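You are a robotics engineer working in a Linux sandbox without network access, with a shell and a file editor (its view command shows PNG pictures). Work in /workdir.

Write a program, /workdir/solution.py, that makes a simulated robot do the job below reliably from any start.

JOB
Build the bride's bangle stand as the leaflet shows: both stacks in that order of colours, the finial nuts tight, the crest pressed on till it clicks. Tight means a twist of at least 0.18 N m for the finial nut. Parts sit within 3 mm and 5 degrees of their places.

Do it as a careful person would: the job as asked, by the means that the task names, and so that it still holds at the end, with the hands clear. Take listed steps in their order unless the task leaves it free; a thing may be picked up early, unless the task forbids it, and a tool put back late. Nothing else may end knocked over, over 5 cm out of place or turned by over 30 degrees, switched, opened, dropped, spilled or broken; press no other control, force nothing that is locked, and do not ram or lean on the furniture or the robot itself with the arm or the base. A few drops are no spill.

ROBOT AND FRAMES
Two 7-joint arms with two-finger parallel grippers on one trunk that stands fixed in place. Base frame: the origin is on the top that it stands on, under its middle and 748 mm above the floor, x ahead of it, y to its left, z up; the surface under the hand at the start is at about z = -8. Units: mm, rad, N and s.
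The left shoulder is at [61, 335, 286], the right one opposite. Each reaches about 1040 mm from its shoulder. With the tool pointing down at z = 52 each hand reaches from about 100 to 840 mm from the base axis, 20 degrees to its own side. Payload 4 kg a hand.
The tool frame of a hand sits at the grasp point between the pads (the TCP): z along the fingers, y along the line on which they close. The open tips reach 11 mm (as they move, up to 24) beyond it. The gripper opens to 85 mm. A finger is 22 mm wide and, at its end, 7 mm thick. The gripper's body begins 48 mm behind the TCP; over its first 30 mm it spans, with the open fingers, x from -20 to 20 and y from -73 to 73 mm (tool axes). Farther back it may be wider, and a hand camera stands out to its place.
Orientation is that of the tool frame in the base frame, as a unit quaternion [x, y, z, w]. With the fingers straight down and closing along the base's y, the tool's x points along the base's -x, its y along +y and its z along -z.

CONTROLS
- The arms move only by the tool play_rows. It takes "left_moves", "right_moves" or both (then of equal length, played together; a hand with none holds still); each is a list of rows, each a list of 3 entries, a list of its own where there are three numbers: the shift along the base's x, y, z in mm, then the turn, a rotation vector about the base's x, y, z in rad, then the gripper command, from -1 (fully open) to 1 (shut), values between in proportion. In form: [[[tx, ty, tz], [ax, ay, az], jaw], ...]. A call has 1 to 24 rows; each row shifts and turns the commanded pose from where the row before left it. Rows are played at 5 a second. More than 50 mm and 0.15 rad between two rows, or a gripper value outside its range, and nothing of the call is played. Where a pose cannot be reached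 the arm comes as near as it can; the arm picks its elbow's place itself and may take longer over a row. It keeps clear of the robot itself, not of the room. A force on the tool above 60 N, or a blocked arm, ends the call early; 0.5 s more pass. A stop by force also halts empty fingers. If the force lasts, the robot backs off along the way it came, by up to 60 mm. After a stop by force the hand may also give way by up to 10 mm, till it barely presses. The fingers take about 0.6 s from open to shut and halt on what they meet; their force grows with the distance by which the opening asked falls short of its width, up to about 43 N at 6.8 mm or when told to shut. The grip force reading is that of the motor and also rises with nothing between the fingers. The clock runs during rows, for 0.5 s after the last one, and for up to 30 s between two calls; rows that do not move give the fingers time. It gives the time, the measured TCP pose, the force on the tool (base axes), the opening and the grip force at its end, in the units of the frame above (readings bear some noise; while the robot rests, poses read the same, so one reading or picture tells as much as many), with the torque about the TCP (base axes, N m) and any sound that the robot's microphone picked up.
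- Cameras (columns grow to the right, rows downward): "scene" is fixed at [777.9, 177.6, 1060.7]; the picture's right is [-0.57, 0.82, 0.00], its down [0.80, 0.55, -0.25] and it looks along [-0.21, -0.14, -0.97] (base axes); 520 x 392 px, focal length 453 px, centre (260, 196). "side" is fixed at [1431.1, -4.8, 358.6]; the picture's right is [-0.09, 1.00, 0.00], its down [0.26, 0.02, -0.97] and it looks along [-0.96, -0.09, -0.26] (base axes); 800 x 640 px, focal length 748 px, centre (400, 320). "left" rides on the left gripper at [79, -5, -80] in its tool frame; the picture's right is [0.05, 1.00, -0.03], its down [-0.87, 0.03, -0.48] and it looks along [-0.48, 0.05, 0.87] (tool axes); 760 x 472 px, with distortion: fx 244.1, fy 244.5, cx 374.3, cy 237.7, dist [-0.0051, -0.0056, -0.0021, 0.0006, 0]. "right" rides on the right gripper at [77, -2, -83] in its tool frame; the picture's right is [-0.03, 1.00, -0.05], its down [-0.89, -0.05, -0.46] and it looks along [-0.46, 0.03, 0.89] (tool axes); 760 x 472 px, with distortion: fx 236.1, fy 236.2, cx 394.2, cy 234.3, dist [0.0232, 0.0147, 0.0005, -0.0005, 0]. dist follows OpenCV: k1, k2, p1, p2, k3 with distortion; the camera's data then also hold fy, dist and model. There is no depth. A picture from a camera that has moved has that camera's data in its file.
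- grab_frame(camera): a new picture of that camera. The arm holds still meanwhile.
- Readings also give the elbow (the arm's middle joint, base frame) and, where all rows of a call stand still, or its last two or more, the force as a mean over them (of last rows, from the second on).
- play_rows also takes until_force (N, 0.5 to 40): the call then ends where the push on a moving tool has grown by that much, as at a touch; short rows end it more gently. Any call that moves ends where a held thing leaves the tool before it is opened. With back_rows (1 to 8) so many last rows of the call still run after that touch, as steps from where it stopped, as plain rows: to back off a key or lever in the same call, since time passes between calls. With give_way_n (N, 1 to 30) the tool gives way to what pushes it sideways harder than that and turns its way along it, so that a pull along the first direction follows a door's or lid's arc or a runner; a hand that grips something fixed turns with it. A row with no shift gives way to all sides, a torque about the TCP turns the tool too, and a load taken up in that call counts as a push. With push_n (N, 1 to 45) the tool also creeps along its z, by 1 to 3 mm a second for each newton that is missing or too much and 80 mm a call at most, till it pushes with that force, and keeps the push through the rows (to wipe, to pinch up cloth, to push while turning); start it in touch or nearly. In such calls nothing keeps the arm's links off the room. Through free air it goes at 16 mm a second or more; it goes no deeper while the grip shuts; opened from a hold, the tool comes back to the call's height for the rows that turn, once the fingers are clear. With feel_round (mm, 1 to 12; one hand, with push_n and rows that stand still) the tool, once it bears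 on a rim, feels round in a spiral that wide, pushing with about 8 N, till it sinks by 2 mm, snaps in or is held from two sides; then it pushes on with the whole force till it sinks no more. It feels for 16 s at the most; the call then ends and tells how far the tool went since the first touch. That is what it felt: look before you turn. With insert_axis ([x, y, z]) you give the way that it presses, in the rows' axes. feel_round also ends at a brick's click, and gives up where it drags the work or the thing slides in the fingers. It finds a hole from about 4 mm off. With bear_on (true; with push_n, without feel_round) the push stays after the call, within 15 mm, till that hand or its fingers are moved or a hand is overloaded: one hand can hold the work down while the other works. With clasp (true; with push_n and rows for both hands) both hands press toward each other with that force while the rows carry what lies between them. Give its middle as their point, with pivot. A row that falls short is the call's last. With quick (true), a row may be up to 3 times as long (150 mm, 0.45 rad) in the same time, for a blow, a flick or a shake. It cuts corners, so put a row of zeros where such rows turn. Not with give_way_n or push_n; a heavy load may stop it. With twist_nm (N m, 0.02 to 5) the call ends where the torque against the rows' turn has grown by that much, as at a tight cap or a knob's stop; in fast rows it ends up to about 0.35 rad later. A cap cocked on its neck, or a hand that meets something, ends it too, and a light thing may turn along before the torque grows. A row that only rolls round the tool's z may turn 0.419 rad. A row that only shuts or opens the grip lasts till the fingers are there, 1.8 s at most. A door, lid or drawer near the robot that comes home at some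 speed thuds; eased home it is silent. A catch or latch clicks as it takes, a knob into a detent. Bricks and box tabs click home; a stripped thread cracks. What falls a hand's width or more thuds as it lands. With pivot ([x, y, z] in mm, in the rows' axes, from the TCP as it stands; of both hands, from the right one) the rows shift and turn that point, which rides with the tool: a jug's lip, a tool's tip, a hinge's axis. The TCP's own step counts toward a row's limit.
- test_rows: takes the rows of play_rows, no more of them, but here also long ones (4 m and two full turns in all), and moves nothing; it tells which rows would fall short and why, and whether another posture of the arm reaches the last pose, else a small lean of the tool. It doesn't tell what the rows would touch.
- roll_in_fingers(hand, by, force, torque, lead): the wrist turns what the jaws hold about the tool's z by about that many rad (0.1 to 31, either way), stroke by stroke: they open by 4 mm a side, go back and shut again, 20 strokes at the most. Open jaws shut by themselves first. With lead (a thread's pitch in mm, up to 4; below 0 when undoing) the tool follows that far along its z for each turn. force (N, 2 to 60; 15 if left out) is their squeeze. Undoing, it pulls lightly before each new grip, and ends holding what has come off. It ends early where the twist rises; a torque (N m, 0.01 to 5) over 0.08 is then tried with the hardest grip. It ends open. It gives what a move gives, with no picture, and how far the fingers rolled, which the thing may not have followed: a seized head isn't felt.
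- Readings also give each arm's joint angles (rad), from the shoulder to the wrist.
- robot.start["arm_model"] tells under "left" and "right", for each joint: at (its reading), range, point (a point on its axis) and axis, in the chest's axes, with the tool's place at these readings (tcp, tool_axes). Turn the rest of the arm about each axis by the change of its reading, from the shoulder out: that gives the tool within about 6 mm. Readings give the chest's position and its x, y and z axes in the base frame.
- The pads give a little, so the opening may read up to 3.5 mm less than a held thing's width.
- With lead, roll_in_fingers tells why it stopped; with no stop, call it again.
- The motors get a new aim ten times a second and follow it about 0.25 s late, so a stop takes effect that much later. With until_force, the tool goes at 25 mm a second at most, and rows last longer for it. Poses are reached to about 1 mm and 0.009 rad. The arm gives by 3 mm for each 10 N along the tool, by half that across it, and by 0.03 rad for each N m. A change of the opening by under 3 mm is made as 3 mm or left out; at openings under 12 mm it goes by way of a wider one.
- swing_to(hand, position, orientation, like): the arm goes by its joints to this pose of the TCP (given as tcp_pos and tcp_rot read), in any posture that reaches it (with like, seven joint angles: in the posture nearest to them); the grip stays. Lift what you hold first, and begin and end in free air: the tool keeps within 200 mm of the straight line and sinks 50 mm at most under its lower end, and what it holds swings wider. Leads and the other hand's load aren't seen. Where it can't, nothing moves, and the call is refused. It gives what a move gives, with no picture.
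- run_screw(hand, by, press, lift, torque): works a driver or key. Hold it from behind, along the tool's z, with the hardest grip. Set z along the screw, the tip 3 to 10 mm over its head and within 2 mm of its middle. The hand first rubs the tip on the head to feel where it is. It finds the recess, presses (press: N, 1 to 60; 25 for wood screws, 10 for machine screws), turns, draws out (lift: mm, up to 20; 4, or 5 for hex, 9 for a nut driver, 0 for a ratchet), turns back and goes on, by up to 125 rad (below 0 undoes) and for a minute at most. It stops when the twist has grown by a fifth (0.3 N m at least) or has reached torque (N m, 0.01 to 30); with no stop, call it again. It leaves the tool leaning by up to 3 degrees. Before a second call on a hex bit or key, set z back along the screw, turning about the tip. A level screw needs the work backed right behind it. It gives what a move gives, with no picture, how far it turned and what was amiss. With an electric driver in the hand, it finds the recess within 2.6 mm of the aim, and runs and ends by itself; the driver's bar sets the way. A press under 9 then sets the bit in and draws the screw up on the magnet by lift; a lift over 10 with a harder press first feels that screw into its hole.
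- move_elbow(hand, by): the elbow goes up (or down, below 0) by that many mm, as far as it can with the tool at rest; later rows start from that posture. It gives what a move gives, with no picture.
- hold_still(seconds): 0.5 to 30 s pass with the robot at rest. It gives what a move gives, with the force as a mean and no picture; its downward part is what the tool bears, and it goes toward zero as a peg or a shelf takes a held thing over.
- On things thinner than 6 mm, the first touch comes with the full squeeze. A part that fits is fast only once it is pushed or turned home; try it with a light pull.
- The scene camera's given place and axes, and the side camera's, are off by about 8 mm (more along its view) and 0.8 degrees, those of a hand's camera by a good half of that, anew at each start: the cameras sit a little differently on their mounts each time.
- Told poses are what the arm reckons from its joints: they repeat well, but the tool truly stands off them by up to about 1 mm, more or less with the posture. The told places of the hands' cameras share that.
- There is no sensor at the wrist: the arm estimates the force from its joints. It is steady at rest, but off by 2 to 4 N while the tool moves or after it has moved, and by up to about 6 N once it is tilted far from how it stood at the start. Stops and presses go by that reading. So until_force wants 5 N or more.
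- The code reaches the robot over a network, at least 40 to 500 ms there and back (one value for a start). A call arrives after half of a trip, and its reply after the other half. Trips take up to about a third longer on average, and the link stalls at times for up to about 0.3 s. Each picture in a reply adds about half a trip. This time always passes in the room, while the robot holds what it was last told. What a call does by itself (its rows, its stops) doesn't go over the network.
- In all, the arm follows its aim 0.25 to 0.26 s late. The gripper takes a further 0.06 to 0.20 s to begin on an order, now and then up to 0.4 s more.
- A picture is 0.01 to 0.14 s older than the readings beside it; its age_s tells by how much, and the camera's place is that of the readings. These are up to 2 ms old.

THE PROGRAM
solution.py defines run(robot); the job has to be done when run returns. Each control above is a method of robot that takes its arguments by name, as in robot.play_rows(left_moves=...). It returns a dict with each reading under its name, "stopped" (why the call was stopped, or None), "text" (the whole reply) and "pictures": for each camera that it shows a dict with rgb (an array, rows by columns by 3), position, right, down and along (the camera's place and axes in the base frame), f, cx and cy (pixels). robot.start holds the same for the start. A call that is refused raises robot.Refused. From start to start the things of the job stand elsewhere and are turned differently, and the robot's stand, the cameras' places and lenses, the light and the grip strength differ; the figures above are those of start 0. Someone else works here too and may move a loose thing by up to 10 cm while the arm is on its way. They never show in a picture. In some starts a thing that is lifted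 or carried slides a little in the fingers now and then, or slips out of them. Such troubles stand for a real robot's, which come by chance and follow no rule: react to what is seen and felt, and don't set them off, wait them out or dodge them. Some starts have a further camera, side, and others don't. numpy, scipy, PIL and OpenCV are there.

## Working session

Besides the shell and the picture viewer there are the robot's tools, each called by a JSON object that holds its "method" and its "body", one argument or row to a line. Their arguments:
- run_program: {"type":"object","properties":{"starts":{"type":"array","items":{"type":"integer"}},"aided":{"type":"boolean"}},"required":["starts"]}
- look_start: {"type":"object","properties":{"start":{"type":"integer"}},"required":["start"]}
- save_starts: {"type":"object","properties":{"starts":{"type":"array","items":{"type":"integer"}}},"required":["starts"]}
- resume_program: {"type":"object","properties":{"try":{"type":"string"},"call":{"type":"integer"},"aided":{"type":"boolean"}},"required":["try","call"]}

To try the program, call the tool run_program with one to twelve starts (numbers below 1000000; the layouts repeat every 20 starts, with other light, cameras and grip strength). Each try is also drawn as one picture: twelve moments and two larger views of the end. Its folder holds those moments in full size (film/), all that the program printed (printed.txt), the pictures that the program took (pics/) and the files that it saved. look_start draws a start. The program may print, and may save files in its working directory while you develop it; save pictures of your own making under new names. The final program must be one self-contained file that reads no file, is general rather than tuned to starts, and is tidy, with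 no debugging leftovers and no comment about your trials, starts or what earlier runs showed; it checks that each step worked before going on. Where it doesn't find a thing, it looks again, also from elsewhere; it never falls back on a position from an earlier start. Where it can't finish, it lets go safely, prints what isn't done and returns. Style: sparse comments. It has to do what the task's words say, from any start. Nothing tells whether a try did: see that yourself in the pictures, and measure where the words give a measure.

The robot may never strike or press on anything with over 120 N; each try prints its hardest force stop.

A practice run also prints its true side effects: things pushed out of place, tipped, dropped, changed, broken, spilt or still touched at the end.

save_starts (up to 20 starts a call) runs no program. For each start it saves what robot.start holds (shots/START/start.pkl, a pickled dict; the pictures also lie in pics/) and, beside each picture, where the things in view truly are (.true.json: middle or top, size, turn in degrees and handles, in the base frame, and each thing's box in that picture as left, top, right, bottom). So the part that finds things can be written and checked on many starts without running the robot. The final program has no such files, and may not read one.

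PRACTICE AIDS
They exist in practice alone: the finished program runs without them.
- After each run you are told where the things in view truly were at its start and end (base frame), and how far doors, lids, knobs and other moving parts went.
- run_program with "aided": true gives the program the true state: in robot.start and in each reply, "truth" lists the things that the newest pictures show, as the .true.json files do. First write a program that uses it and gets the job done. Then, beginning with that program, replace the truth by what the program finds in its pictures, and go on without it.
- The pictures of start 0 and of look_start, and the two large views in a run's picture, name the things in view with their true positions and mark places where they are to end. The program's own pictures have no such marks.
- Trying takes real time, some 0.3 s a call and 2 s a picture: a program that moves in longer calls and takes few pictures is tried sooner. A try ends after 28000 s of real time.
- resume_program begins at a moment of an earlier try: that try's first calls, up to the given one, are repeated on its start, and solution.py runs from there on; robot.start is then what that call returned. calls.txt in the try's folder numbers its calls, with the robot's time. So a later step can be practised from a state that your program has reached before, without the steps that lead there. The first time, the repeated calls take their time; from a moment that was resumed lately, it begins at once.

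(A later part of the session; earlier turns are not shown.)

```bash
cd /workdir && cat src/h_cell.py src/i_grasp.py
```

```text
# ---------------------------------------------------------------- both arms and what they see

OVERHEAD = 330.0
SURVEY = [(450, 130, 0, 0), (620, 170, 25, -20), (530, 380, 70, 22), (420, 320, 105, -22), (360, 450, 150, -12),
          (360, 170, 190, -12), (450, 230, 235, 0), (580, 40, 225, 22)]


class Cell:
    """The robot and its picture of the table."""

    def __init__(self, robot):
        self.robot, self.state = robot, dict(robot.start)
        self.arms = [Arm(self, name) for name in HANDS]
        self.scene = Scene([arm.chain.shoulder for arm in self.arms])
        self.active = None
        self.sounds = ""
        self.overviews = 0

    def call(self, control, **arguments):
        try:
            reply = getattr(self.robot, control)(**arguments)
        except self.robot.Refused as refusal:
            log("   REFUSED", control, arguments, refusal) #DEV
            raise Refusal(f"{control} was refused: {refusal}") from None
        self.state.update(reply)
        self.sounds += " ".join(line for line in reply["text"].splitlines() if line.startswith("heard"))
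        if reply["stopped"]: log("   STOP", control, reply["stopped"][:130]) #DEV
        if "heard" in reply["text"]: log("   HEARD", reply.get("heard")) #DEV
        for arm in self.arms:
            if arm.load and arm.width < arm.opening + 2.5:
                lost, arm.load = arm.load, None
                lost.T = arm.T @ arm.hold
                self.scene.mislay(lost)
                raise Slipped(f"the {NAMES[lost.kind]} slipped out of the fingers")
        return reply

    def heard(self, *sounds):
        return any(sound in self.sounds for sound in sounds)

    def obstacles(self):
        things = [thing for thing in self.scene.things if all(thing is not arm.load for arm in self.arms)]
        return things if self.scene.base else things + [Thing("table", self.scene.table.body, pose(275 * EZ))]

    def park(self, arm):
        spots = [(x, arm.side * y, 390) for x, y in ((380, 540), (300, 620))]
        poses = np.array([pose(spot, R) for spot in spots for R in yaws(20, first=DOWN)])
        cost, q = arm.best_postures(poses[:, None], self.obstacles())
        arm.travel(poses[cost.argmin()], q[cost.argmin()])

    def use(self, arm):
        """Gives the table to this arm."""
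        if self.active is arm.other:
            self.park(arm.other)
        self.active = arm

    def look_at(self, target, distance, eyes=(), arm=None, turns=None, **options):
        """One more view of the target, by the given arm or by the one that suits, if possible with these turns of its tool."""
        arms = [arm] if arm else sorted(self.arms, key=lambda arm: arm is not self.active)
        choices = []
        for rank, viewer in enumerate(arms):
            if not choices or choices[0][0] > 3.5:
                choices += [(cost + 1.5 * rank, T, q, viewer)
                            for cost, T, q in viewer.vantages(target, distance, eyes, turns=turns, **options)]
        for _, T, q, viewer in sorted(choices, key=lambda choice: choice[0])[:20:4]:
            with contextlib.suppress(NoWay):
                self.use(viewer)
                viewer.travel(T, q)
                return viewer.look()
            log("   no way to a vantage") #DEV
        if turns:
            return self.look_at(target, distance, eyes, arm, **options)
        raise NoWay("there is no place to look from")

    def look_aside(self, arm, tool, target):
        """A view that pairs well with the one from the tool pose."""
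        eye = apply(tool, arm.eye)
        return self.look_at(target, norm(eye - target), [eye], arm, [tool[:3, :3]], spread=(0, 52))

    def observe(self, target, distance, count, **options):
        views = []
        for _ in range(count):
            views.append(self.look_at(target, distance, [view.eye for view in views], **options))
        return views

    def overview(self, arm):
        """Views of the arm's half of the table from high up, from other places each time."""
        self.use(arm)
        views, again = [], self.overviews // 2
        self.overviews += 1
        aside = turn(EZ, 137 * again) @ EX * 40 * (again > 0)
        for x, y, yaw, tilt in SURVEY:
            with contextlib.suppress(NoWay):
                arm.travel(pose(aside + (x, arm.side * y, OVERHEAD), turn(EZ, arm.side * yaw) @ turn(EY, tilt) @ DOWN))
                views.append(arm.look())
        return views

    def survey(self):
        """Finds the cameras' places and everything on the table. Returns the views."""
        scene, views, points = self.scene, {}, []
        for arm in self.arms:
            arm.line(pose((*arm.T[:2, 3], OVERHEAD), arm.T[:3, :3]))
        self.active = self.arms[1]
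        for arm in self.arms:
            views[arm] = self.overview(arm)
            arm.mount, seen = calibrate(views[arm], arm.mount)
            log("mount", arm.name, *calibrate.info[:3]) #DEV
            points.append(seen)
        high = sum(views.values(), [])
        scene.find_leaflet(high, np.vstack(points))
        felt = scene.felt_spots(high)
        for arm in self.arms:
            arm.cast = colour_cast(views[arm], felt)
            for view in views[arm]:
                view.cast = arm.cast
        scene.scan(high, ["roll"])
        scene.base = scene.locate_base(high)
        scene.things.append(scene.base)
        scene.measure_base(scene.views_of(scene.base, high, 8))
        scene.find_trays(Plan(high, scene.level + TRAY_HEIGHT, *AREA, 2.0, scene.screens()))
        for arm in self.arms[::-1]:
            spots = [apply(tray.T, 0.5 * corner) for tray in scene.of("tray") if (tray.p - scene.base.p)[1] * arm.side > 0
                     for corner in tray.body.solids[0].rims[0]]
            for spot in spots + [scene.base.p + 20 * EZ]:
                view = self.look_at(spot, 235, spread=(0, 20))
                views[self.active].append(view)
            self.use(self.arms[0])
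        for arm in self.arms:
            arm.mount = calibrate(views[arm], arm.mount)[0]
            log("mount", arm.name, *calibrate.info[:3]) #DEV
        views = sum(views.values(), [])
        scene.measure_base(scene.views_of(scene.base, views, 8))
        scene.scan(views, WANTED)
        scene.bar_rests = (scene.of("bar") + [scene.base])[0].p.copy()
        return views

    def read_leaflet(self, views):
        """The bangles' colours from the bottom up."""
        icons = []
        for place in self.scene.icon_places():
            fresh = []
            while not (hue := self.scene.read_icon(place, views + fresh)):
                if len(fresh) == 3:
                    raise Trouble("the leaflet cannot be read")
                fresh.append(self.look_at(place, 220, [view.eye for view in fresh], toward=self.scene.leaflet.axis))
            icons.append(hue)
            views = views + fresh
        unlike = norm(np.array(icons)[:, None] - [ICON_HUES[colour] for colour in PAIRS]) ** 2
        return [PAIRS[k] for k in linear_sum_assignment(unlike)[1]]

    def track_base(self, views, arm):
        """Brings the base's place up to date, looking from farther off if it has been moved."""
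        scene = self.scene
        if not scene.follow_base(views):
            middle = scene.base.p
            views = self.observe(middle + 20 * EZ, 300, 3, arm=arm, turns=[arm.T[:3, :3]], spread=(0, 45))
            if not scene.follow_base(views, scene.locate_base(views, middle[:2] - 260, middle[:2] + 260)):
                raise Trouble("the stand's base is not in sight")

    def seek_missing(self):
        """Looks round the places where things went missing."""
        scene = self.scene
        while scene.missing:
            lost = scene.missing.pop()
            if len(scene.of(family(lost.kind))) < WANTED[family(lost.kind)]:
                middle = np.append(lost.middle[:2], scene.level + 10)
                left = scene.recover([lost], self.observe(middle, 240, 4), middle, 260)
                log("   sought", lost.kind, middle, "not found" if left else "found") #DEV

    def seek(self, kind):
        """Searches the whole table for a loose thing of the kind."""
        scene, views = self.scene, []
        for step in (lambda: [self.look_at(spot, 230, spread=(0, 20)) for spot in scene.patrol()],
                     lambda: [view for arm in self.arms for view in self.overview(arm)]):
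            if not scene.loose(kind):
                log("   wide search", kind) #DEV
                views += step()
                doubtful = scene.loose(family(kind))
                scene.things = [thing for thing in scene.things if thing not in doubtful]
                scene.scan(views, [family(kind)], hints=doubtful)
        if not scene.loose(kind):
            raise Trouble(f"no loose {NAMES[kind]} is in sight")


# ---------------------------------------------------------------- choosing grasps

FINGER_HALF = 11.0


def pinch(point, closing, up, tilt, depth, width):
    """Tool pose whose pads close on the point, leaning by tilt from up, their lowest corner that deep below it."""
    t = np.radians(tilt)
    aside = np.sign(tilt) * FINGER_HALF * (max(0.0, 1 - abs(tilt) / 45) - np.cos(t))
    tip = pose((aside, 0, FINGER_HALF * abs(np.sin(t)) - depth), turn(EY, tilt) @ DOWN)
    return frame(point, up, np.cross(closing, up)) @ tip @ pose(-tip_reach(max(width - 2, 0)) * EZ)


def rest_frames(thing):
    """The frames of the thing that look alike and are worth trying as its own."""
    if thing.kind in ("crest", "bar"):
        return [thing.T if thing.T[2, 1] > 0 else thing.T @ HALF_TURN]
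    z = thing.axis * (-1 if thing.kind != "nut" and thing.axis[2] < 0 else 1)
    T = frame(thing.p, z, np.cross(EZ, z) if abs(z[2]) < 0.95 else EX)
    return [T, T @ OTHER_END] if thing.kind != "nut" and z[2] < 0.5 else [T]


def grasps(thing, T, s):
    """The widths to grip, each with the ways to do it as (cost, tool pose), for the thing in frame T at size s."""
    x, y, z = T[:3, :3].T
    upright = z[2] > 0.8
    around = circle(36) @ turn(EZ, 5) @ T[:3, :3].T

    def ways(width, points, closings, up, tilts, depths):
        return s * width, [(cost + far + abs(tilt) / 40, pinch(apply(T, s * np.array(point)), closing, up, tilt, s * depth, s * width))
                           for (point, far), closing, tilt, (depth, cost) in itertools.product(points, closings, tilts, depths)]

    if thing.kind in COLOURS:
        low, middle = RING_HEIGHT[thing.kind] / 2, [((0, 0, 0), 0)]
        if upright:
            return [ways(2 * RING_RADIUS, middle, around, z, (0, -14, 14, -28, 28, -45, 45), [(low - 1.8, 0), (low - 6.5, 2)])]
        return [ways(2 * RING_RADIUS, middle, (x, -x), y, span(105, 15), [(10, 0)])]
    if thing.kind == "roll":
        end = [((0, 0, ROLL_LENGTH / 2 - 21), 0)]
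        if upright:
            return [ways(2 * ROLL_RADIUS, end, around[::3], z, span(45, 15), [(14, 0)])]
        return [ways(2 * ROLL_RADIUS, end + [((0, 0, 13), 0.5), ((0, 0, 0), 1)], (x, -x), y, span(90, 10), [(16, 0), (11, 1.5), (4, 5)])]
    if thing.kind == "bar":
        points = [((along, 0, 0), abs(along) / 8) for along in (0, -10, 10, -30, 30)]
        if abs(y[2]) > 0.7:
            return [ways(2 * BAR_HALF[2], points, (z, -z), y, span(30, 15), [(0, 0)])]
        return [ways(2 * BAR_HALF[1], points, (y, -y), z * np.sign(z[2]), span(30, 10) if upright else span(50, 25), [(BAR_HALF[2] - 1, 0)])]
    if thing.kind == "nut":
        belly = [((0, 0, NUT_BELLY), 0)]
        if upright:
            return [ways(2 * NUT_RADIUS, belly, around, z, (0,), [(9, 0), (4, 2)]),
                    ways(2 * NUT_RADIUS, belly, around[::2], z, (-50, -25, 25, 50), [(10, 3)])]
        return [ways(2 * NUT_RADIUS, belly, (x, -x), y, span(70, 10), [(10.8, 0), (8, 1), (5, 2.5), (3, 5)]),
                ways(NUT_HEIGHT - 1, [((0, 0, NUT_HEIGHT / 2), 5)], (z, -z), y, span(30, 15), [(8, 0), (4, 2)])]
    widest = [((0, 0, LEAF_WIDEST), 0)]
    if upright:
        return [ways(2 * LEAF_HALF[1], widest, (y, -y), z, (0,), [(LEAF_WIDEST - COLLAR_HEIGHT - 2, 0)])]
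    level = unit(np.cross(EZ, z))
    return [ways(2 * LEAF_HALF[0], widest, (x, -x), y, span(70, 10), [(d, 0.5 * (8 - d)) for d in np.arange(8, 1, -0.75)]),
            ways(2 * COLLAR_RADIUS, [((0, 0, -2.5), 2)], (level, -level), np.cross(z, level), (0,), [(6, 0), (3, 2)])]


@dataclass
class Seat:
    """Where a part is to go: a pose on an anchor, entered from that height.

    The part may be turned about the vertical by multiples of pitch (0: freely), and may slide the last stretch by itself.
    Where it topples, it is left leaning so that it falls flat.
    """
    anchor: Thing
    local: np.ndarray
    entry: float
    pitch: float = 0.0
    slide: float = 0.0
    wound_up: bool = False
    topples: bool = False

    @property
    def T(self):
        return self.anchor.T @ self.local

    def poses(self):
        return np.array([swung(self.T, R, self.T[:3, 3]) for R in yaws(self.pitch or 15)])

    def nearest(self, now):
        """The seated pose of a part that is turned most like it is now."""
        if self.pitch:
            return min(self.poses(), key=lambda T: gap(T, now)[1])
        return pose(self.T[:3, 3], turn_onto(now[:3, :3] @ self.T[2, :3], EZ) @ now[:3, :3])

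    def tool(self, hold, like):
        return self.nearest(like @ hold) @ inv(hold)


@dataclass
class Move:
    """A way to take a part to its seat."""
    cost: float
    arm: Arm
    thing: Thing
    seat: Seat
    width: float
    opening: float
    hold: np.ndarray
    take: np.ndarray
    take_posture: np.ndarray
    leave: np.ndarray
    leave_posture: np.ndarray


def lean_cost(tools):
    lean = angle(tools[:, :3, 2], -EZ)
    return np.where(lean > 72, np.inf, (lean / 50) ** 2)


def lowest_release(tools, spheres, things, seat):
    """How far above each tool pose the hand has to stop, and the room it has from there up."""
    rises = np.append(np.arange(0, seat.slide + 1, 3), np.arange(seat.slide + 12, seat.entry + 12, 12))
    room = np.minimum.accumulate(room_above(tools, spheres, things, rises)[:, ::-1], 1)[:, ::-1]
    first = np.argmax(room > np.minimum(room[:, rises <= seat.slide].max(1) - 0.3, 3)[:, None], 1) if seat.slide else np.zeros(len(room), int)
    return rises[first], room[np.arange(len(room)), first]


def landings(arm, seat, hold, width, things):
    """Costs, tool poses and postures with which a part so held can be seated."""
    tools = seat.poses() @ inv(hold)
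    cost = lean_cost(tools)
    if np.isinf(cost).all():
        return cost, tools, np.zeros((len(tools), 7))
    spheres = np.vstack([hand_spheres(width + 10), hand_spheres(width)])
    early, room = lowest_release(tools, spheres, things, seat)
    aside = room_above(tools, spheres, [t for t in things if norm((t.middle - seat.T[:3, 3])[:2]) > 60 and t.kind not in GROUND],
                       (early.min(), early.min() + 25, early.min() + 50)).min(1)
    cost += np.where((early > seat.slide) | (room < 0.2), np.inf, (early / 45) ** 3) + (12 - aside) / 6
    strain, q = arm.best_postures(np.stack([shifted(tools, (seat.entry + 15) * EZ), tools], 1), things, 0.02)
    return cost + strain + seat.wound_up * abs(q[:, 6] - 1.2), tools, q


def plan_move(cell, thing, seat, views=(), shunned=()):
    """The best way to take the thing to the seat, or None. Shunned are tool poses that failed."""
    scene, best = cell.scene, None
    others = [other for other in scene.things if other is not thing]
    near = [other for other in others if other.distance(thing.middle[None], 0)[0] < 400]
    ground, solid = ([other for other in near if (other.kind in GROUND) == which] for which in (True, False))
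    for T, width, ways in ((T, *grasp) for T in rest_frames(thing) for grasp in grasps(thing, T, scene.size)):
        cost, tools = map(np.array, zip(*ways))
        cost += lean_cost(tools)
        cost[room_above(tools, hand_spheres(max(width - 2, 0)), ground, [0])[:, 0] < 0.1] = np.inf
        for failed in shunned:
            cost += 3.0 * ((norm(tools[:, :3, 3] - failed[:3, 3]) < 20) & (abs(tools[:, :3, 1] @ failed[:3, 1]) > 0.9)
                           & (angle(tools[:, :3, 2], failed[:3, 2]) < 16))
        cost, tools = cost[np.isfinite(cost)], tools[np.isfinite(cost)]
        if not len(tools):
            continue
        crowding, slacks = [], np.array([15, 9, 5.0])
        for slack in slacks:
            spheres = hand_spheres(width + slack)
            room = room_above(tools, spheres, solid, (0, 8, 20, 40)).min(1)
            room = np.minimum(room, room_above(tools, spheres, ground, [0])[:, 0] * 30)
            room = np.minimum(room, room_above(tools, spheres, [thing], [0])[:, 0] * 8)
            crowding.append(np.where(room > 0.6, 5 / np.maximum(room + 0.6, 1), np.inf) + 12 / slack
                            + unseen_clutter(scene, tools, width + slack, views))
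        cost, slack = cost + np.min(crowding, 0), slacks[np.argmin(crowding, 0)]
        paths = np.stack([shifted(tools, 60 * EZ), tools], 1)
        for arm in cell.arms:
            in_reach = arm.chain.margin(arm.chain.postures(tools, (0, -40, 40))).max(1) > 0.09
            keep = [k for k in np.argsort(cost) if in_reach[k] and np.isfinite(cost[k])][:150]
            if not keep:
                continue
            strain, postures = np.full(len(tools), np.inf), np.zeros((len(tools), 7))
            strain[keep], postures[keep] = arm.best_postures(paths[keep], others)
            stretch = max(norm(thing.p[:2] - arm.chain.shoulder[:2]) - 620, 0) / 130
            total, known = cost + strain + stretch + 0.6 * (arm is not cell.active), {}
            for k in np.argsort(total):
                if total[k] >= (best.cost - 0.5 if best else np.inf):
                    break
                hold = inv(tools[k]) @ T
                key = k if seat.pitch else tuple(np.round((seat.T @ inv(hold))[2] * [8, 8, 8, 0.3]))
                if key not in known:
                    known[key] = landings(arm, seat, hold, width, others)
                more, leaves, qs = known[key]
                more = more + 0.2 * norm((qs - postures[k]) * JOINT_EFFORT)
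                j = more.argmin()
                if total[k] + more[j] < (best.cost if best else np.inf):
                    best = Move(total[k] + more[j], arm, thing, seat, width, width + slack[k], hold,
                                tools[k], postures[k], leaves[j], qs[j])
    return best


def plan_drag(cell, thing):
    """The arm, the tool pose and posture that touch the thing from above, and the shift that draws it into the open."""
    others = [other for other in cell.scene.things if other is not thing]
    solid = [other for other in others if other.kind not in GROUND]
    skin, shifts = apply(thing.T, thing.body.skin), np.concatenate([far * circle(90) for far in (35, 70, 105)])
    for other, share in itertools.product(others, (0.2, 0.4, 0.7, 1.0)):
        room = clearance(skin + share * np.vstack([np.zeros(3), shifts])[:, None], 0.0, [other])
        shifts = shifts[room[1:] > min(room[0], 0) - 1.5]
    around = thing.middle + shifts[:, None] + np.concatenate([r * circle(12) + r * EZ for r in (30, 70)])
    openness = clearance(around.reshape(-1, 1, 3), 0.0, solid, 40.0).reshape(-1, 24).mean(1) - 0.03 * norm(shifts)
    plumb = thing.middle + np.outer(np.arange(60, 0, -1), EZ)
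    spot = plumb[np.argmax(np.append(thing.distance(plumb[:-1] + 5 * EZ) < 5, True))]
    leans = UPRIGHT + yaws(90, first=turn(EX, 22))
    tools = np.array([pose(spot, turn_onto(EZ, lean[:, 2]) @ R) for lean in leans for R in yaws(15, first=DOWN)]) @ pose(-tip_reach(0) * EZ)
    for shift, arm in itertools.product(shifts[np.argsort(-openness)[:20]], sorted(cell.arms, key=lambda arm: arm is not cell.active)):
        paths = np.stack([shifted(tools, way) for way in (50 * EZ, 20 * EZ, 0 * EZ, shift / 2, shift)], 1)
        room = room_above(paths.reshape(-1, 4, 4), hand_spheres(0), solid, [0]).reshape(len(tools), -1).min(1)
        cost, q = arm.best_postures(paths, others)
        cost += np.where(room > 2, 4 * lean_cost(tools) - room / 3, np.inf)
        if np.isfinite(cost.min()):
            return arm, tools[cost.argmin()], q[cost.argmin()], shift
    raise NoWay(f"the {NAMES[thing.kind]} cannot be reached")


def unseen_clutter(scene, tools, opening, views):
    """A cost for grasps whose finger tips would come down where the views show more than bare ground."""
    if not views or tools[:, 2, 3].min() > scene.level + 60:
        return 0.0
    tips = carried(tools, grid(span(9, 3), np.outer([-1, 1], opening / 2 + np.array([1, 4, 7])).ravel(), [tip_reach(opening)]))
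    tips[..., 2] = scene.level + 6
    return 4 * scene.clutter(tips, views).mean(1)
```

```bash
cd /workdir && cat exp/stress.py lg.py; python3 lg.py 018_start34 150 290 | cut -c1-260 | tail -70
```

```text
class Dropper:
    def __init__(self, robot):
        self.r = robot; self.start = robot.start; self.Refused = robot.Refused; self.left = 0
        self.rng = np.random.default_rng(int(robot.start['pictures']['left']['rgb'].sum()))
    def __getattr__(self, name): return getattr(self.r, name)
    def play_rows(self, **kw):
        arm = self.job.cell.active
        if arm and arm.load and len(kw) == 1 and self.left and self.rng.random() < (0.12 if arm.load.kind in COLOURS else 0.2):
            (key, rows), = kw.items(); k = self.rng.integers(len(rows)); jaw = rows[0][2]; wide = 1 - (arm.width + 5) / 42.5
            self.left -= 1
            self.r.play_rows(**{key: (rows[:k] + [[a, b, wide] for a, b, _ in (rows[k:] + [[[0, 0, 0]] * 3] * 3)[:3]])[-24:]})
            r = self.r.play_rows(**{key: [[[0, 0, 0], [0, 0, 0], jaw]]})
            log("DROP", arm.load.kind, r[arm.name + '_tcp_pos'])
            return r
        return self.r.play_rows(**kw)

def run(robot):
    robot = Dropper(Spy(robot))
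    job = robot.job = Job(robot)
    whole = job.fit_nut
    def fit_nut(x):
        if x > 0 and robot.start['pictures']['left']['rgb'].sum() % 3 == 0: return whole(x)
        job.fit_part("nut", job.seat(x, BAR_TOP + THREAD_RUN, POST_TOP - BAR_TOP - THREAD_RUN), job.set_on_thread)
    job.fit_nut = fit_nut
    steps = list(job.steps())
    try:
        while steps:
            len(steps) < 19 and job.save(18 - len(steps)); log("==", steps[0][0])
            robot.left = 1 if 'bangle' in steps[0][0] else 2
            for left in range(7, -1, -1):
                try:
                    if left < 7: job.recover()
                    job.cell.seek_missing(); steps[0][1](); break
                except Trouble as t:
                    log("   TROUBLE", traceback.format_exc(limit=-3).replace("\n", " ")[-330:])
                    if not left: raise
            steps.pop(0)
        print("built")
    except Trouble as trouble:
        print(f"{_D['calls']} Stopped because {trouble}: {steps[0][0]}")
    except Exception: log(traceback.format_exc()); print(traceback.format_exc()[-400:])
    finally:
        job.finish()
    log("END", len(steps), time.process_time(), resource.getrusage(0).ru_maxrss)
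import sys,glob,re
run=sorted(glob.glob(f'runs/*{sys.argv[1]}'))[-1]; lo,hi=int(sys.argv[2]),int(sys.argv[3]); skip=sys.argv[4] if len(sys.argv)>4 else 'glide|swing dq'
last=None
for l in open(run+'/log.txt'):
    m=re.match(r'\[(\d+) (\d+)s \d+r\] *(.*)',l)
    if not m: print(l.rstrip()); continue
    if lo<=int(m[1])<=hi and not re.search(skip,l):
        t=re.sub(r' +',' ',m[3]).replace('[ ','[').replace(' ]',']')
        if t.startswith('TROUBLE'): t='TROUBLE '+t[-90:]
        if t.startswith('STOP'): t=t[:90]
        if t.startswith('plan') and '-q' not in sys.argv: t=t.split(' q [')[0]
        print(m[1] if m[1]!=last else '  ',t); last=m[1]
150 sits 0.07 [0.31 -0.09 -0.02] 0.76
   seen roll [462.46 -6.43 56.6] [-0.01 -0. 1.] q 0.07 foot 19.51 [0.26 0.28 4.44] 0.57 1
153 sits 0.06 [0.21 -0.32 -0.22] 1.32
   seen roll [462.36 -6.65 56.4] [-0.02 -0.01 1.] q 0.06 foot 19.13 [0.24 0.27 4.56] 0.66 2
156 sits 0.05 [0.06 -0.27 -0.19] 1.4
   seen roll [462.21 -6.6 56.43] [-0.01 -0.02 1.] q 0.05 foot 19.13 [0.24 0.27 4.65] 0.74 3
167 seen roll [246.39 -80.13 14.49] [0.83 -0.56 0.01] q 0.73 foot 0.91 [0.17 -0.38 3.9] 0.0 4
   seen roll [405.98 -109.95 27.96] [0.78 -0.58 0.21] q 0.2 foot 6.12 [0.24 0.24 4.71] 0.59 3
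   seen roll [246.39 -80.13 14.49] [0.83 -0.56 0.01] q 0.73 foot 0.91 [0.17 -0.38 3.9] 0.0 4
   sought roll [463.37 -6.56 -0.35] found
   TROUBLE does not sit in its place") <run_path>.Trouble: the velvet roll does not sit in its place 
168 REARRANGE roll
175 seen roll [246.19 -80.35 14.4] [0.83 -0.56 0.01] q 0.8 foot 0.9 [0.17 -0.39 3.95] 0.0 3
   DRAG roll [246.19 -80.35 14.4] [20.57 28.32 0.] 22.0
179 STOP play_rows stopped in row 21 (right hand): the force on the tool changed by as much as
   lower [0.91 -0.13 6.73] [-3.7 0.1 1.8] 0.0
180 dragged [-2.8 -0.2 1.]
193 seen roll [261.65 -61.83 14.59] [0.83 -0.56 0.] q 0.84 foot 1.27 [0.18 -0.41 3.99] 0.0 4
   seen roll [261.65 -61.83 14.59] [0.83 -0.56 0.] q 0.84 foot 1.27 [0.18 -0.41 3.99] 0.0 4
   seen roll [261.65 -61.83 14.59] [0.83 -0.56 0.] q 0.84 foot 1.27 [0.18 -0.41 3.99] 0.0 4
   sought roll [266.77 -52.04 -0.35] found
197 TROUBLE (f"no clear way for the {self.name} arm") <run_path>.NoWay: no clear way for the left arm 
198 REARRANGE roll
206 seen roll [262.02 -61.19 14.8] [0.83 -0.56 -0.01] q 0.76 foot 1.32 [0.23 -0.41 4.01] 0.0 3
211 TROUBLE f"no clear way for the {self.name} arm") <run_path>.NoWay: no clear way for the right arm 
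212 REARRANGE roll
220 seen roll [261.44 -61.81 14.81] [0.83 -0.56 0.] q 0.81 foot 1.46 [0.15 -0.38 3.83] 0.0 3
224 TROUBLE (f"no clear way for the {self.name} arm") <run_path>.NoWay: no clear way for the left arm 
225 REARRANGE roll
233 seen roll [261.74 -61.15 14.9] [0.83 -0.56 0.01] q 0.79 foot 1.43 [0.23 -0.41 4.05] 0.0 3
236 TROUBLE (f"no clear way for the {self.name} arm") <run_path>.NoWay: no clear way for the left arm 
237 REARRANGE roll
244 seen roll [261.74 -61.08 14.83] [0.83 -0.56 0.01] q 0.78 foot 1.07 [0.23 -0.41 4.01] 0.0 3
250 seen roll [261.81 -61.52 14.14] [0.83 -0.56 0.01] q 0.76 foot 0.65 [0.23 -0.41 3.99] 0.0 2
254 TROUBLE (f"no clear way for the {self.name} arm") <run_path>.NoWay: no clear way for the left arm 
255 REARRANGE roll
263 seen roll [262.09 -61.36 14.66] [0.83 -0.56 -0.01] q 0.8 foot 1.13 [0.23 -0.41 3.99] 0.0 3
267 TROUBLE (f"no clear way for the {self.name} arm") <run_path>.NoWay: no clear way for the left arm 
268 REARRANGE roll
275 seen roll [261.8 -61.31 14.63] [0.83 -0.56 0.] q 0.82 foot 1.33 [0.23 -0.41 3.96] 0.0 3
279 TROUBLE (f"no clear way for the {self.name} arm") <run_path>.NoWay: no clear way for the left arm 
281 END 17 60.69 358292
```

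```bash
cd /workdir && cat src/g_arm.py; cat job0.py; grep TROUBLE runs/018_start34/log.txt | tail -3; ls runs/018_start34
```

```text
# ---------------------------------------------------------------- arms

LINK_RADII = np.array([68.0] * 3 + [55.0] * 10)
JOINT_EFFORT = np.array([1.0, 1.0, 1.0, 1.0, 0.7, 0.7, 0.45])
STILL = (np.zeros(3), np.zeros(3))


def upper_hull(xs, ys):
    hull = []
    for x, y in zip(xs, ys):
        while len(hull) > 1 and np.interp(hull[-1][0], (hull[-2][0], x), (hull[-2][1], y)) > hull[-1][1] - 1:
            hull.pop()
        hull.append((x, y))
    return hull


class Arm:
    """One arm with its gripper and camera."""

    def __init__(self, cell, name):
        self.cell, self.name = cell, name
        start = cell.robot.start
        chest = pose(start["chest position"], np.transpose(start["chest axes"]))
        self.chain = Chain(start["arm_model"][name], chest)
        self.side = np.sign(self.chain.shoulder[1])
        self.camera = inv(self.T) @ View(start["pictures"][name]).told
        self.mount, self.cast = np.eye(4), 0.0
        self.opening = 85.0
        self.load, self.hold = None, None

    def reading(self, what):
        return np.array(self.cell.state[f"{self.name}_{what}"], float)

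    @property
    def T(self):
        return pose(self.reading("tcp_pos"), Rotation.from_quat(self.reading("tcp_rot")).as_matrix())

    @property
    def q(self):
        return self.reading("joint angles")

    @property
    def width(self):
        return float(self.reading("width"))

    @property
    def eye(self):
        """The camera's place in tool axes."""
        return (self.camera @ self.mount)[:3, 3]

    @property
    def other(self):
        return next(arm for arm in self.cell.arms if arm is not self)

    def spheres(self):
        spheres = hand_spheres(self.width)
        if self.load:
            spheres = np.vstack([spheres, np.insert(apply(self.hold, self.load.body.skin), 3, 2.0, 1)])
        return spheres

    def links(self, q):
        points = self.chain.forward(q)[0]
        return np.concatenate([np.linspace(points[:, 1], points[:, 3], 9, axis=1)[:, 1:],
                               np.linspace(points[:, 3], points[:, 5], 6, axis=1)[:, 1:]], 1)

    def room(self, centres, radii, things, cap=30.0):
        """Clearance of sets of spheres. The other arm counts once it is parked, as it will be before this one moves."""
        room, other = clearance(centres, radii, things, cap), self.other
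        if other is self.cell.active:
            return room
        theirs = np.vstack([other.links(other.q[None])[0], apply(other.T, np.outer([-20, -100, -170, -240], EZ))])
        apart = norm(centres[:, :, None] - theirs) - radii[:, None] - np.append(LINK_RADII, [85, 110, 90, 55])
        return np.minimum(room, apart.min((1, 2)) - 10)

    def link_room(self, q, things, cap=30.0):
        large = [thing for thing in things if thing.kind in ("leaflet", "robot", "table", "base", "roll")
                 and norm((thing.p - self.chain.shoulder)[:2]) > 10]
        links = self.links(q)
        by_shoulder = clearance(links[:, :3], LINK_RADII[:3], self.cell.scene.of("leaflet"), cap)
        return np.minimum(by_shoulder, self.room(links[:, 3:], LINK_RADII[3:], large, cap))

    def hand_room(self, q, things):
        spheres = self.spheres()
        return self.room(carried(self.chain.forward(q)[2], spheres[:, :3]), spheres[:, 3], things)

    def passable(self, qs, things, least):
        """Whether the hand keeps that much room through the postures, and links and joints keep theirs."""
        links, margin = self.link_room(qs, things), self.chain.margin(qs)
        return (margin.min() > min(margin[0] - 0.01, 0.06) and links.min() > min(links[0] - 2, max(links[0] - 10, 6), 12)
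                and self.hand_room(qs, things).min() > least)

    def best_postures(self, paths, things, travel=0.25, like=None):
        """For each path of tool poses, the cost (inf: out of reach) and the best posture at its first pose."""
        n, steps = paths.shape[:2]
        q = self.chain.postures(paths.reshape(-1, 4, 4)).reshape(n, steps, -1, 7)
        cost = self.chain.strain(q).max(1) + travel * norm((q[:, 0] - (self.q if like is None else like)) * JOINT_EFFORT)
        cost[self.chain.margin(q).min(1) < 0.09] = np.inf
        cost[abs(q - q[:, :1]).max((1, 3)) > 2.2] = np.inf
        cost[abs(q[..., 0]).max(1) > 2.6] = np.inf
        unchecked = np.isfinite(cost)
        while len(pending := np.flatnonzero(unchecked[np.arange(n), cost.argmin(1)])):
            choice = cost[pending].argmin(1)
            room = self.link_room(q[pending, :, choice].reshape(-1, 7), things, 36.0).reshape(-1, steps).min(1)
            cost[pending, choice] += np.where(room < 15, np.inf, (36 - room) / 10)
            unchecked[pending, choice] = False
        return cost.min(1), q[np.arange(n), 0, cost.argmin(1)]

    def rows(self, steps):
        jaw = 1 - self.opening / 42.5
        return {f"{self.name}_moves": [[shift.tolist(), spin.tolist(), jaw] for shift, spin in steps]}

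    def play(self, steps, **options):
        for first in range(0, len(steps), 24):
            reply = self.cell.call("play_rows", **self.rows(steps[first:first + 24]), **options)
            if reply["stopped"]:
                break
        return reply

    def line(self, T, step=40.0, spin=0.14, rest=0, **options):
        """Moves the tool straight to T."""
        here = self.T
        shift, w = T[:3, 3] - here[:3, 3], rotvec(T[:3, :3] @ here[:3, :3].T)
        n = int(max(norm(shift) / step, norm(w) / spin)) + 1
        return self.play([(shift / n, w / n)] * n + [STILL] * rest, **options)

    def move(self, T, within=3.0, **options):
        """Moves the tool straight to T and takes out what the joints' friction leaves."""
        reply = self.line(T, **options)
        for _ in range(4):
            if reply["stopped"] or norm((self.T - T)[:3, 3] * [1, 1, 0.4]) < within:
                break
            reply = self.line(T, step=15)
        self.check(reply, T)

    def rise(self, by, step=18.0):
        self.move(shifted(self.T, by * EZ), step=step)

    def set_jaws(self, opening):
        self.opening = float(np.clip(opening, 0, 85))
        return self.play([STILL])

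    def route(self, T, q, things, least_rise):
        """A clear way to posture q at T: the pose to rise to and the postures to swing through."""
        here, now = self.T, self.q
        q = self.chain.settle(q[None], T)[0]

        def raised(T, q):
            levels, floor = [(T, q)], min(self.hand_room(q[None], things)[0], 8) - 2
            inward = unit(np.append(T[:2, 3] - self.chain.shoulder[:2], 0)) * (1 if q[3] > 1.8 else -1)
            for rise in (40, 90, 150, 220, 300):
                for drift in (0.0, 0.3):
                    up = shifted(T, rise * (EZ + drift * inward))
                    way = np.array([blend(T, up, t) for t in np.linspace(0, 1, 9)])
                    qs = self.chain.settle(np.tile(q, (9, 1)), way)
                    if up[2, 3] < 470 and gap(self.chain.forward(qs)[2][-1], up)[0] < 1 and self.passable(qs, things, floor):
                        levels.append((up, qs[-1]))
                        break
            return [level for level in levels if level[0][2, 3] >= T[2, 3] + least_rise] or levels[-1:]

        def clear(a, b):
            qs = np.linspace(a, b, int(abs((b - a) * JOINT_EFFORT).max() / 0.035) + 3)
            tcp = self.chain.forward(qs)[2][:, :3, 3]
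            astray = norm(tcp[:, None] - np.linspace(tcp[0], tcp[-1], 20)).min(1).max()
            if astray > 185 or tcp[:, 2].min() < tcp[[0, -1], 2].min() - 40:
                return False
            return self.passable(qs, things, np.clip(self.hand_room(qs[[0, -1]], things).min() - 2, 12, 22))

        pairs = sorted(itertools.product(raised(here, now), raised(T, q)), key=lambda p: p[0][0][2, 3] + p[1][0][2, 3])
        for (up, a), (_, b) in pairs:
            if clear(a, b):
                return up, [b]
        for (up, a), (_, b) in pairs[::-1][:6]:
            for via in self.waypoints((a + b) / 2):
                if clear(a, via) and clear(via, b):
                    return up, [via, b]
        raise NoWay(f"no clear way for the {self.name} arm")

    def waypoints(self, like):
        spots = [pose((x, self.side * y, 400), turn(EZ, yaw) @ DOWN)
                 for x, y in ((480, 200), (380, 450), (420, 0)) for yaw in range(0, 360, 60)]
        q = self.chain.postures(np.array(spots), (0,)).reshape(-1, 7)
        q = q[self.chain.margin(q) > 0.1]
        return q[np.argsort(norm(q - like))[:8]]

    def glide(self, T, q, things):
        """Rows along a straight, low and clear way to T that needs no change of posture, or None."""
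        spheres, here, now = self.spheres(), self.T, self.q
        if abs(q - now)[:6].max() > 1.5:
            return None
        turns = self.chain.forward(np.linspace(now, q, 12))[2][:, :3, :3]
        spin = np.degrees(rotvec(turns[1:] @ turns[:-1].swapaxes(1, 2))[:, 2].sum())
        unspun = pose(T[:3, 3], turn(EZ, -spin) @ T[:3, :3])

        def at(t, z):
            between = blend(here, unspun, t)
            return pose((*between[:2, 3], z), turn(EZ, spin * t) @ between[:3, :3])

        ts = np.linspace(0, 1, int(norm((T - here)[:2, 3]) / 20 + gap(here, unspun)[1] / 5 + abs(spin) / 14) + 3)
        direct = np.interp(ts, (0, 1), (here[2, 3], T[2, 3]))
        centres = carried(np.array([at(t, 0) for t in ts]), spheres[:, :3])
        ends = clearance(centres[[0, -1]] + direct[[0, -1], None, None] * EZ, spheres[:, 3], things)
        margin = min(ends.min() - 1, 22) if len(ts) < 10 else 22
        need, blocked = direct.copy(), np.arange(len(ts))
        while len(blocked) and need.max() < 480:
            blocked = blocked[clearance(centres[blocked] + need[blocked, None, None] * EZ, spheres[:, 3], things) < margin]
            need[blocked] += 12
        corners = [(0.0, direct[0])] + upper_hull(ts, need) + [(1.0, direct[-1])]
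        way = [corners[0]]
        for a, b in zip(corners, corners[1:]):
            degrees = (b[0] - a[0]) * (abs(spin) + gap(here, unspun)[1])
            way += list(np.linspace(a, b, int(max(gap(at(*a), at(*b))[0] / 45, degrees / 8.4)) + 2)[1:]) * (a != b)
            way += [b] * int(b[0] in (0, 1) and b not in (corners[0], corners[-1]))
        poses = np.array([at(*point) for point in way])
        qs = self.chain.follow(now, poses)
        if (len(blocked) or norm((self.chain.forward(qs)[2] - poses)[:, :3, 3]).max() > 1 or abs(qs[-1] - q).max() > 1.1
                or abs(np.diff(qs, axis=0)).max(initial=0) > 0.5 or not self.passable(qs, things, min(ends.min() - 2, 14))):
            return None
        return [(b[:3, 3] - a[:3, 3], rotvec(b[:3, :3] @ a[:3, :3].T)) for a, b in zip(poses, poses[1:])] or [STILL]

    def travel(self, T, q=None):
        """Takes the tool to T by a way that is clear of everything known."""
        things = self.cell.obstacles()
        if q is None:
            cost, (q,) = self.best_postures(T[None, None], things, 0.6)
            if np.isinf(cost[0]):
                raise NoWay(f"the {self.name} arm does not reach its goal")
        steps = self.glide(T, q, things)
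        if steps and (len(steps) < 4 or "fall short" not in self.cell.robot.test_rows(**self.rows(steps[:24]))["text"]):
            reply = self.play(steps)
            log("   glide", len(steps), "dq", self.q - q, "miss", np.array(gap(self.T, T))) #DEV
            both = np.array([q, self.q])
            at_ease = np.diff(self.chain.strain(both)) < 0.7 and np.diff(self.link_room(both, things, 90.0)) > -8
            if reply["stopped"] or (max(gap(self.T, T)) < 4 and at_ease):
                self.check(reply, T)
                return
        for least_rise in (0, 80):
            with contextlib.suppress(Refusal):
                return self.swing(*self.route(T, q, things, least_rise), T)
        self.swing(*self.route(T, q, things, 200), T)

    def swing(self, up, postures, T):
        if gap(up, self.T)[0] > 1:
            self.move(up)
        for posture in postures:
            goal = self.chain.forward(posture[None])[2][0]
            self.check(self.cell.call("swing_to", hand=self.name, position=goal[:3, 3].tolist(), like=posture.tolist(),
                                      orientation=Rotation.from_matrix(goal[:3, :3]).as_quat().tolist()), goal)
            log("   swing dq", self.q - posture) #DEV
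        if gap(self.T, T)[0] > 3:
            self.move(T)

    def sights(self, step):
        """Lines of sight, in tool axes, that pass the fingers and the load."""
        view = View(self.cell.robot.start["pictures"][self.name])
        view.remount(inv(view.told) @ self.camera @ self.mount)
        view.hide(np.eye(4), self.opening)
        if self.load:
            view.cover(self.load.body, self.hold)
        rays = unit(grid(span(0.7, step), np.arange(-0.68, 0.2, 0.9 * step), [1])) @ view.T[:3, :3].T
        free = view.sample(view.project(view.eye + rays)[:, None] + 36 * circle(10)[:, :2])[1].all(1)
        return rays[free]

    def vantages(self, target, distance, eyes=(), toward=EZ, spread=(0, 32), turns=None):
        """Tool poses from which the camera sees the target: costs, poses and postures, best first.

        Its line of sight should differ from those of the eyes, and stand off `toward` by an angle within spread.
        """
        here, things = self.T, self.cell.obstacles()
        turns = turns or [here[:3, :3]] + [R for tilt in (-22, 0, 22, 45) for R in yaws(24, first=turn(EY, tilt) @ DOWN)]
        sights = self.sights(0.17 if len(turns) < 4 else 0.34)
        R, sight, far = map(np.array, zip(*itertools.product(turns, sights, (1.0, 1.25, 1.6, 2.1))))
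        back = -(R @ sight[..., None])[..., 0]
        poses = np.tile(np.eye(4), (len(R), 1, 1))
        poses[:, :3, :3], poses[:, :3, 3] = R, target + distance * far[:, None] * back - R @ self.eye
        slant = angle(back, toward)
        cost = 3 * (far - 1) + abs(slant - np.clip(slant, *spread)) / 8 + (1 + R[:, 2, 2]) * 2
        for eye in eyes:
            cost += 5 * np.maximum(1 - angle(back, eye - target) / 30, 0)
        effort = norm(poses[:, :3, 3] - here[:3, 3]) / 500 + 0.3 * norm(rotvec(R @ here[:3, :3].T))
        spheres, screens = self.spheres(), [t for t in self.cell.scene.screens(target) if t is not self.load]
        found = []
        for some in np.array_split(np.argsort(cost + effort), len(R) // 150 + 1):
            some = some[clearance(carried(poses[some], spheres[:, :3]), spheres[:, 3], things) > 20]
            lines = target + (distance * far[some, None] * back[some])[:, None] * np.linspace(0.1, 1, 14)[:, None]
            some = some[clearance(lines, 0.0, screens) > 0] if len(some) else some
            if len(some):
                strain, q = self.best_postures(poses[some, None], things, 0.6)
                found += [option for option in zip(cost[some] + strain, poses[some], q) if np.isfinite(option[0])]
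            if len(found) > 60:
                break
        return sorted(found, key=lambda option: option[0])

    def check(self, reply, T):
        distance, degrees = gap(self.T, T)
        if reply["stopped"]:
            raise Trouble(f"the {self.name} arm was stopped: {reply['stopped']}")
        if distance > 8 or degrees > 4:
            raise NoWay(f"the {self.name} arm fell short")

    def look(self):
        """A new view; it also tells how the load sits in the fingers."""
        picture = self.cell.robot.grab_frame(camera=self.name)["pictures"][self.name]
        view = View(picture, self.mount, self.cast)
        view.hide(self.T, self.width)
        if self.load:
            self.measure_hold(view)
            view.cover(self.load.body, self.load.T)
        keep_view(self, picture, view) #DEV
        return view

    def measure_hold(self, view):
        tool, load = self.T, self.load
        pad = apply(tool, (tip_reach(self.width) - 7) * EZ)
        steady, slid = (Thing(load.kind, load.body, tool @ self.hold) for _ in range(2))
        shows_tilt = load.kind != "nut"
        turns = [turn(tool[:3, 1], a) for a in span(24 * shows_tilt, 3)]
        shifts = grid(span(9, 0.75), span(0.75, 0.75), span(9, 1.5)) @ tool[:3, :3].T
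        search(slid, [view], turns, shifts, pivot=pad, doubt=0.008)
        for trial in steady, slid:
            axes = trial.T[:3, :3].T @ tool[:3, :3]
            lever = -apply(inv(trial.T), pad)
            freedom = [[*a, 0, 0, 0, 0] for a in axes.T] + [[*np.cross(a, lever) / 25, *a, 0] for a in axes.T]
            stiffness = (1.5, 0.3, 1.5, 6, 0.5, 6) if trial is steady else (0.3, 0.3, 0.3, 6, 0.2 if shows_tilt else 0.5, 6)
            fit(trial, [view], np.array(freedom), reaches=(4, 3, 2, 1.5), stiffness=stiffness)
        best = slid if slid.quality > steady.quality + 0.07 else steady
        log("   hold", load.kind, *[x for t in (steady, slid) for x in (t.quality, (t.middle - Thing("", load.body, tool @ self.hold).middle) @ tool[:3, :3], np.degrees(rotvec((inv(tool) @ t.T @ inv(self.hold))[:3, :3])))], "SLID" * (best is slid)) #DEV
        load.quality = best.quality
        if best.quality > 0.8 * LEAST_QUALITY[family(load.kind)]:
            self.hold = inv(tool) @ best.T
        load.T = tool @ self.hold


from fake import *
def job_at(run,k):
    S,d=ck(run,k); F=Fake(0); F.start=d['start']; job=Job(F); c=job.cell; c.state.update(d['state']); load_scene(c.scene,d['scene']); job.order=d['order']
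    c.active=[a for a in c.arms if a.name==d['active']][0]
    for a,x in zip(c.arms,d['arms']): a.mount,a.cast=x[:2]
    return job,c,c.scene,d
def recs(run):
    f=open(f'/workdir/runs/{run}/views.pkl','rb'); out=[]
    while True:
        try: out.append(pickle.load(f))
        except EOFError: return out
def job_view(run,n=1e9):
    """state at the last view up to call n"""
    k=max(int(os.path.basename(f).split('_')[1]) for f in glob.glob(f'/workdir/runs/{run}/ck_*.pkl') if int(f[:-4].split('_')[-1])<=n)
    job,c,S,d=job_at(run,k); r=[r for r in recs(run) if r['n']<=n][-1]
    S.move_base([T for k,T in r['things'] if k=='base'][0])
    S.things=[t for t in S.things if t not in S.loose(*WANTED)]
    for k,T in r['things']:
        if family(k) in WANTED and not any(t.kind==k and norm(t.p-T[:3,3])<4 for t in S.fitted): S.things.append(Thing(k,S.kit[k],T))
    return job,c,S
def show(m):
    if not m: return print(None)
    print(m.thing.kind,m.arm.name,'cost %.2f'%m.cost,'slack',m.opening-m.width,'take',m.take[:3,3],m.take[:3,1],'%.0f'%angle(m.take[:3,2],-EZ),'leave',m.leave[:3,3],'%.0f'%angle(m.leave[:3,2],-EZ),'topples',m.seat.topples)
[254 342s 469r]    TROUBLE ^^^^^^^^^^^^^^^   File "solution.py", line 1788, in travel     return self.swing(*self.route(T, q, things, least_rise), T)                        ~~~~~~~~~~^^^^^^^^^^^^^^^^^^^^^^^^^^   File "solution.py", line 1726, in route     raise NoWay(f"no clear way for the {self.name} arm") <run_path>.NoWay: no clear way for the left arm 
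[267 361s 489r]    TROUBLE ^^^^^^^^^^^^^^^   File "solution.py", line 1788, in travel     return self.swing(*self.route(T, q, things, least_rise), T)                        ~~~~~~~~~~^^^^^^^^^^^^^^^^^^^^^^^^^^   File "solution.py", line 1726, in route     raise NoWay(f"no clear way for the {self.name} arm") <run_path>.NoWay: no clear way for the left arm 
[279 378s 507r]    TROUBLE ^^^^^^^^^^^^^^^   File "solution.py", line 1788, in travel     return self.swing(*self.route(T, q, things, least_rise), T)                        ~~~~~~~~~~^^^^^^^^^^^^^^^^^^^^^^^^^^   File "solution.py", line 1726, in route     raise NoWay(f"no clear way for the {self.name} arm") <run_path>.NoWay: no clear way for the left arm 
calls.txt
ck_0_84.pkl
ck_1_111.pkl
film
film.png
log.txt
pics
printed.txt
replies.txt
solution.py
views.pkl
```

```bash
cd /workdir && cat last.py; python3 last.py 34 31 30 23
```

```text
from dev import *
import glob,sys
def last(run):
    L=[]; f=open(f'runs/{run}/views.pkl','rb') if os.path.exists(f'runs/{run}/views.pkl') else None
    p=sorted(glob.glob(f'runs/{run}/pics/*.png'),key=lambda s:int(os.path.basename(s).split('_')[0]))[-1]
    im=cv2.imread(p); cv2.putText(im,run,(5,20),0,0.7,(0,255,255),2); return im
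ims=[last(R_('start'+r)) for r in sys.argv[1:]]
while len(ims)%2: ims.append(ims[0]*0)
cv2.imwrite('v/a.png',np.vstack([np.hstack(ims[i:i+2]) for i in range(0,len(ims),2)]))
```

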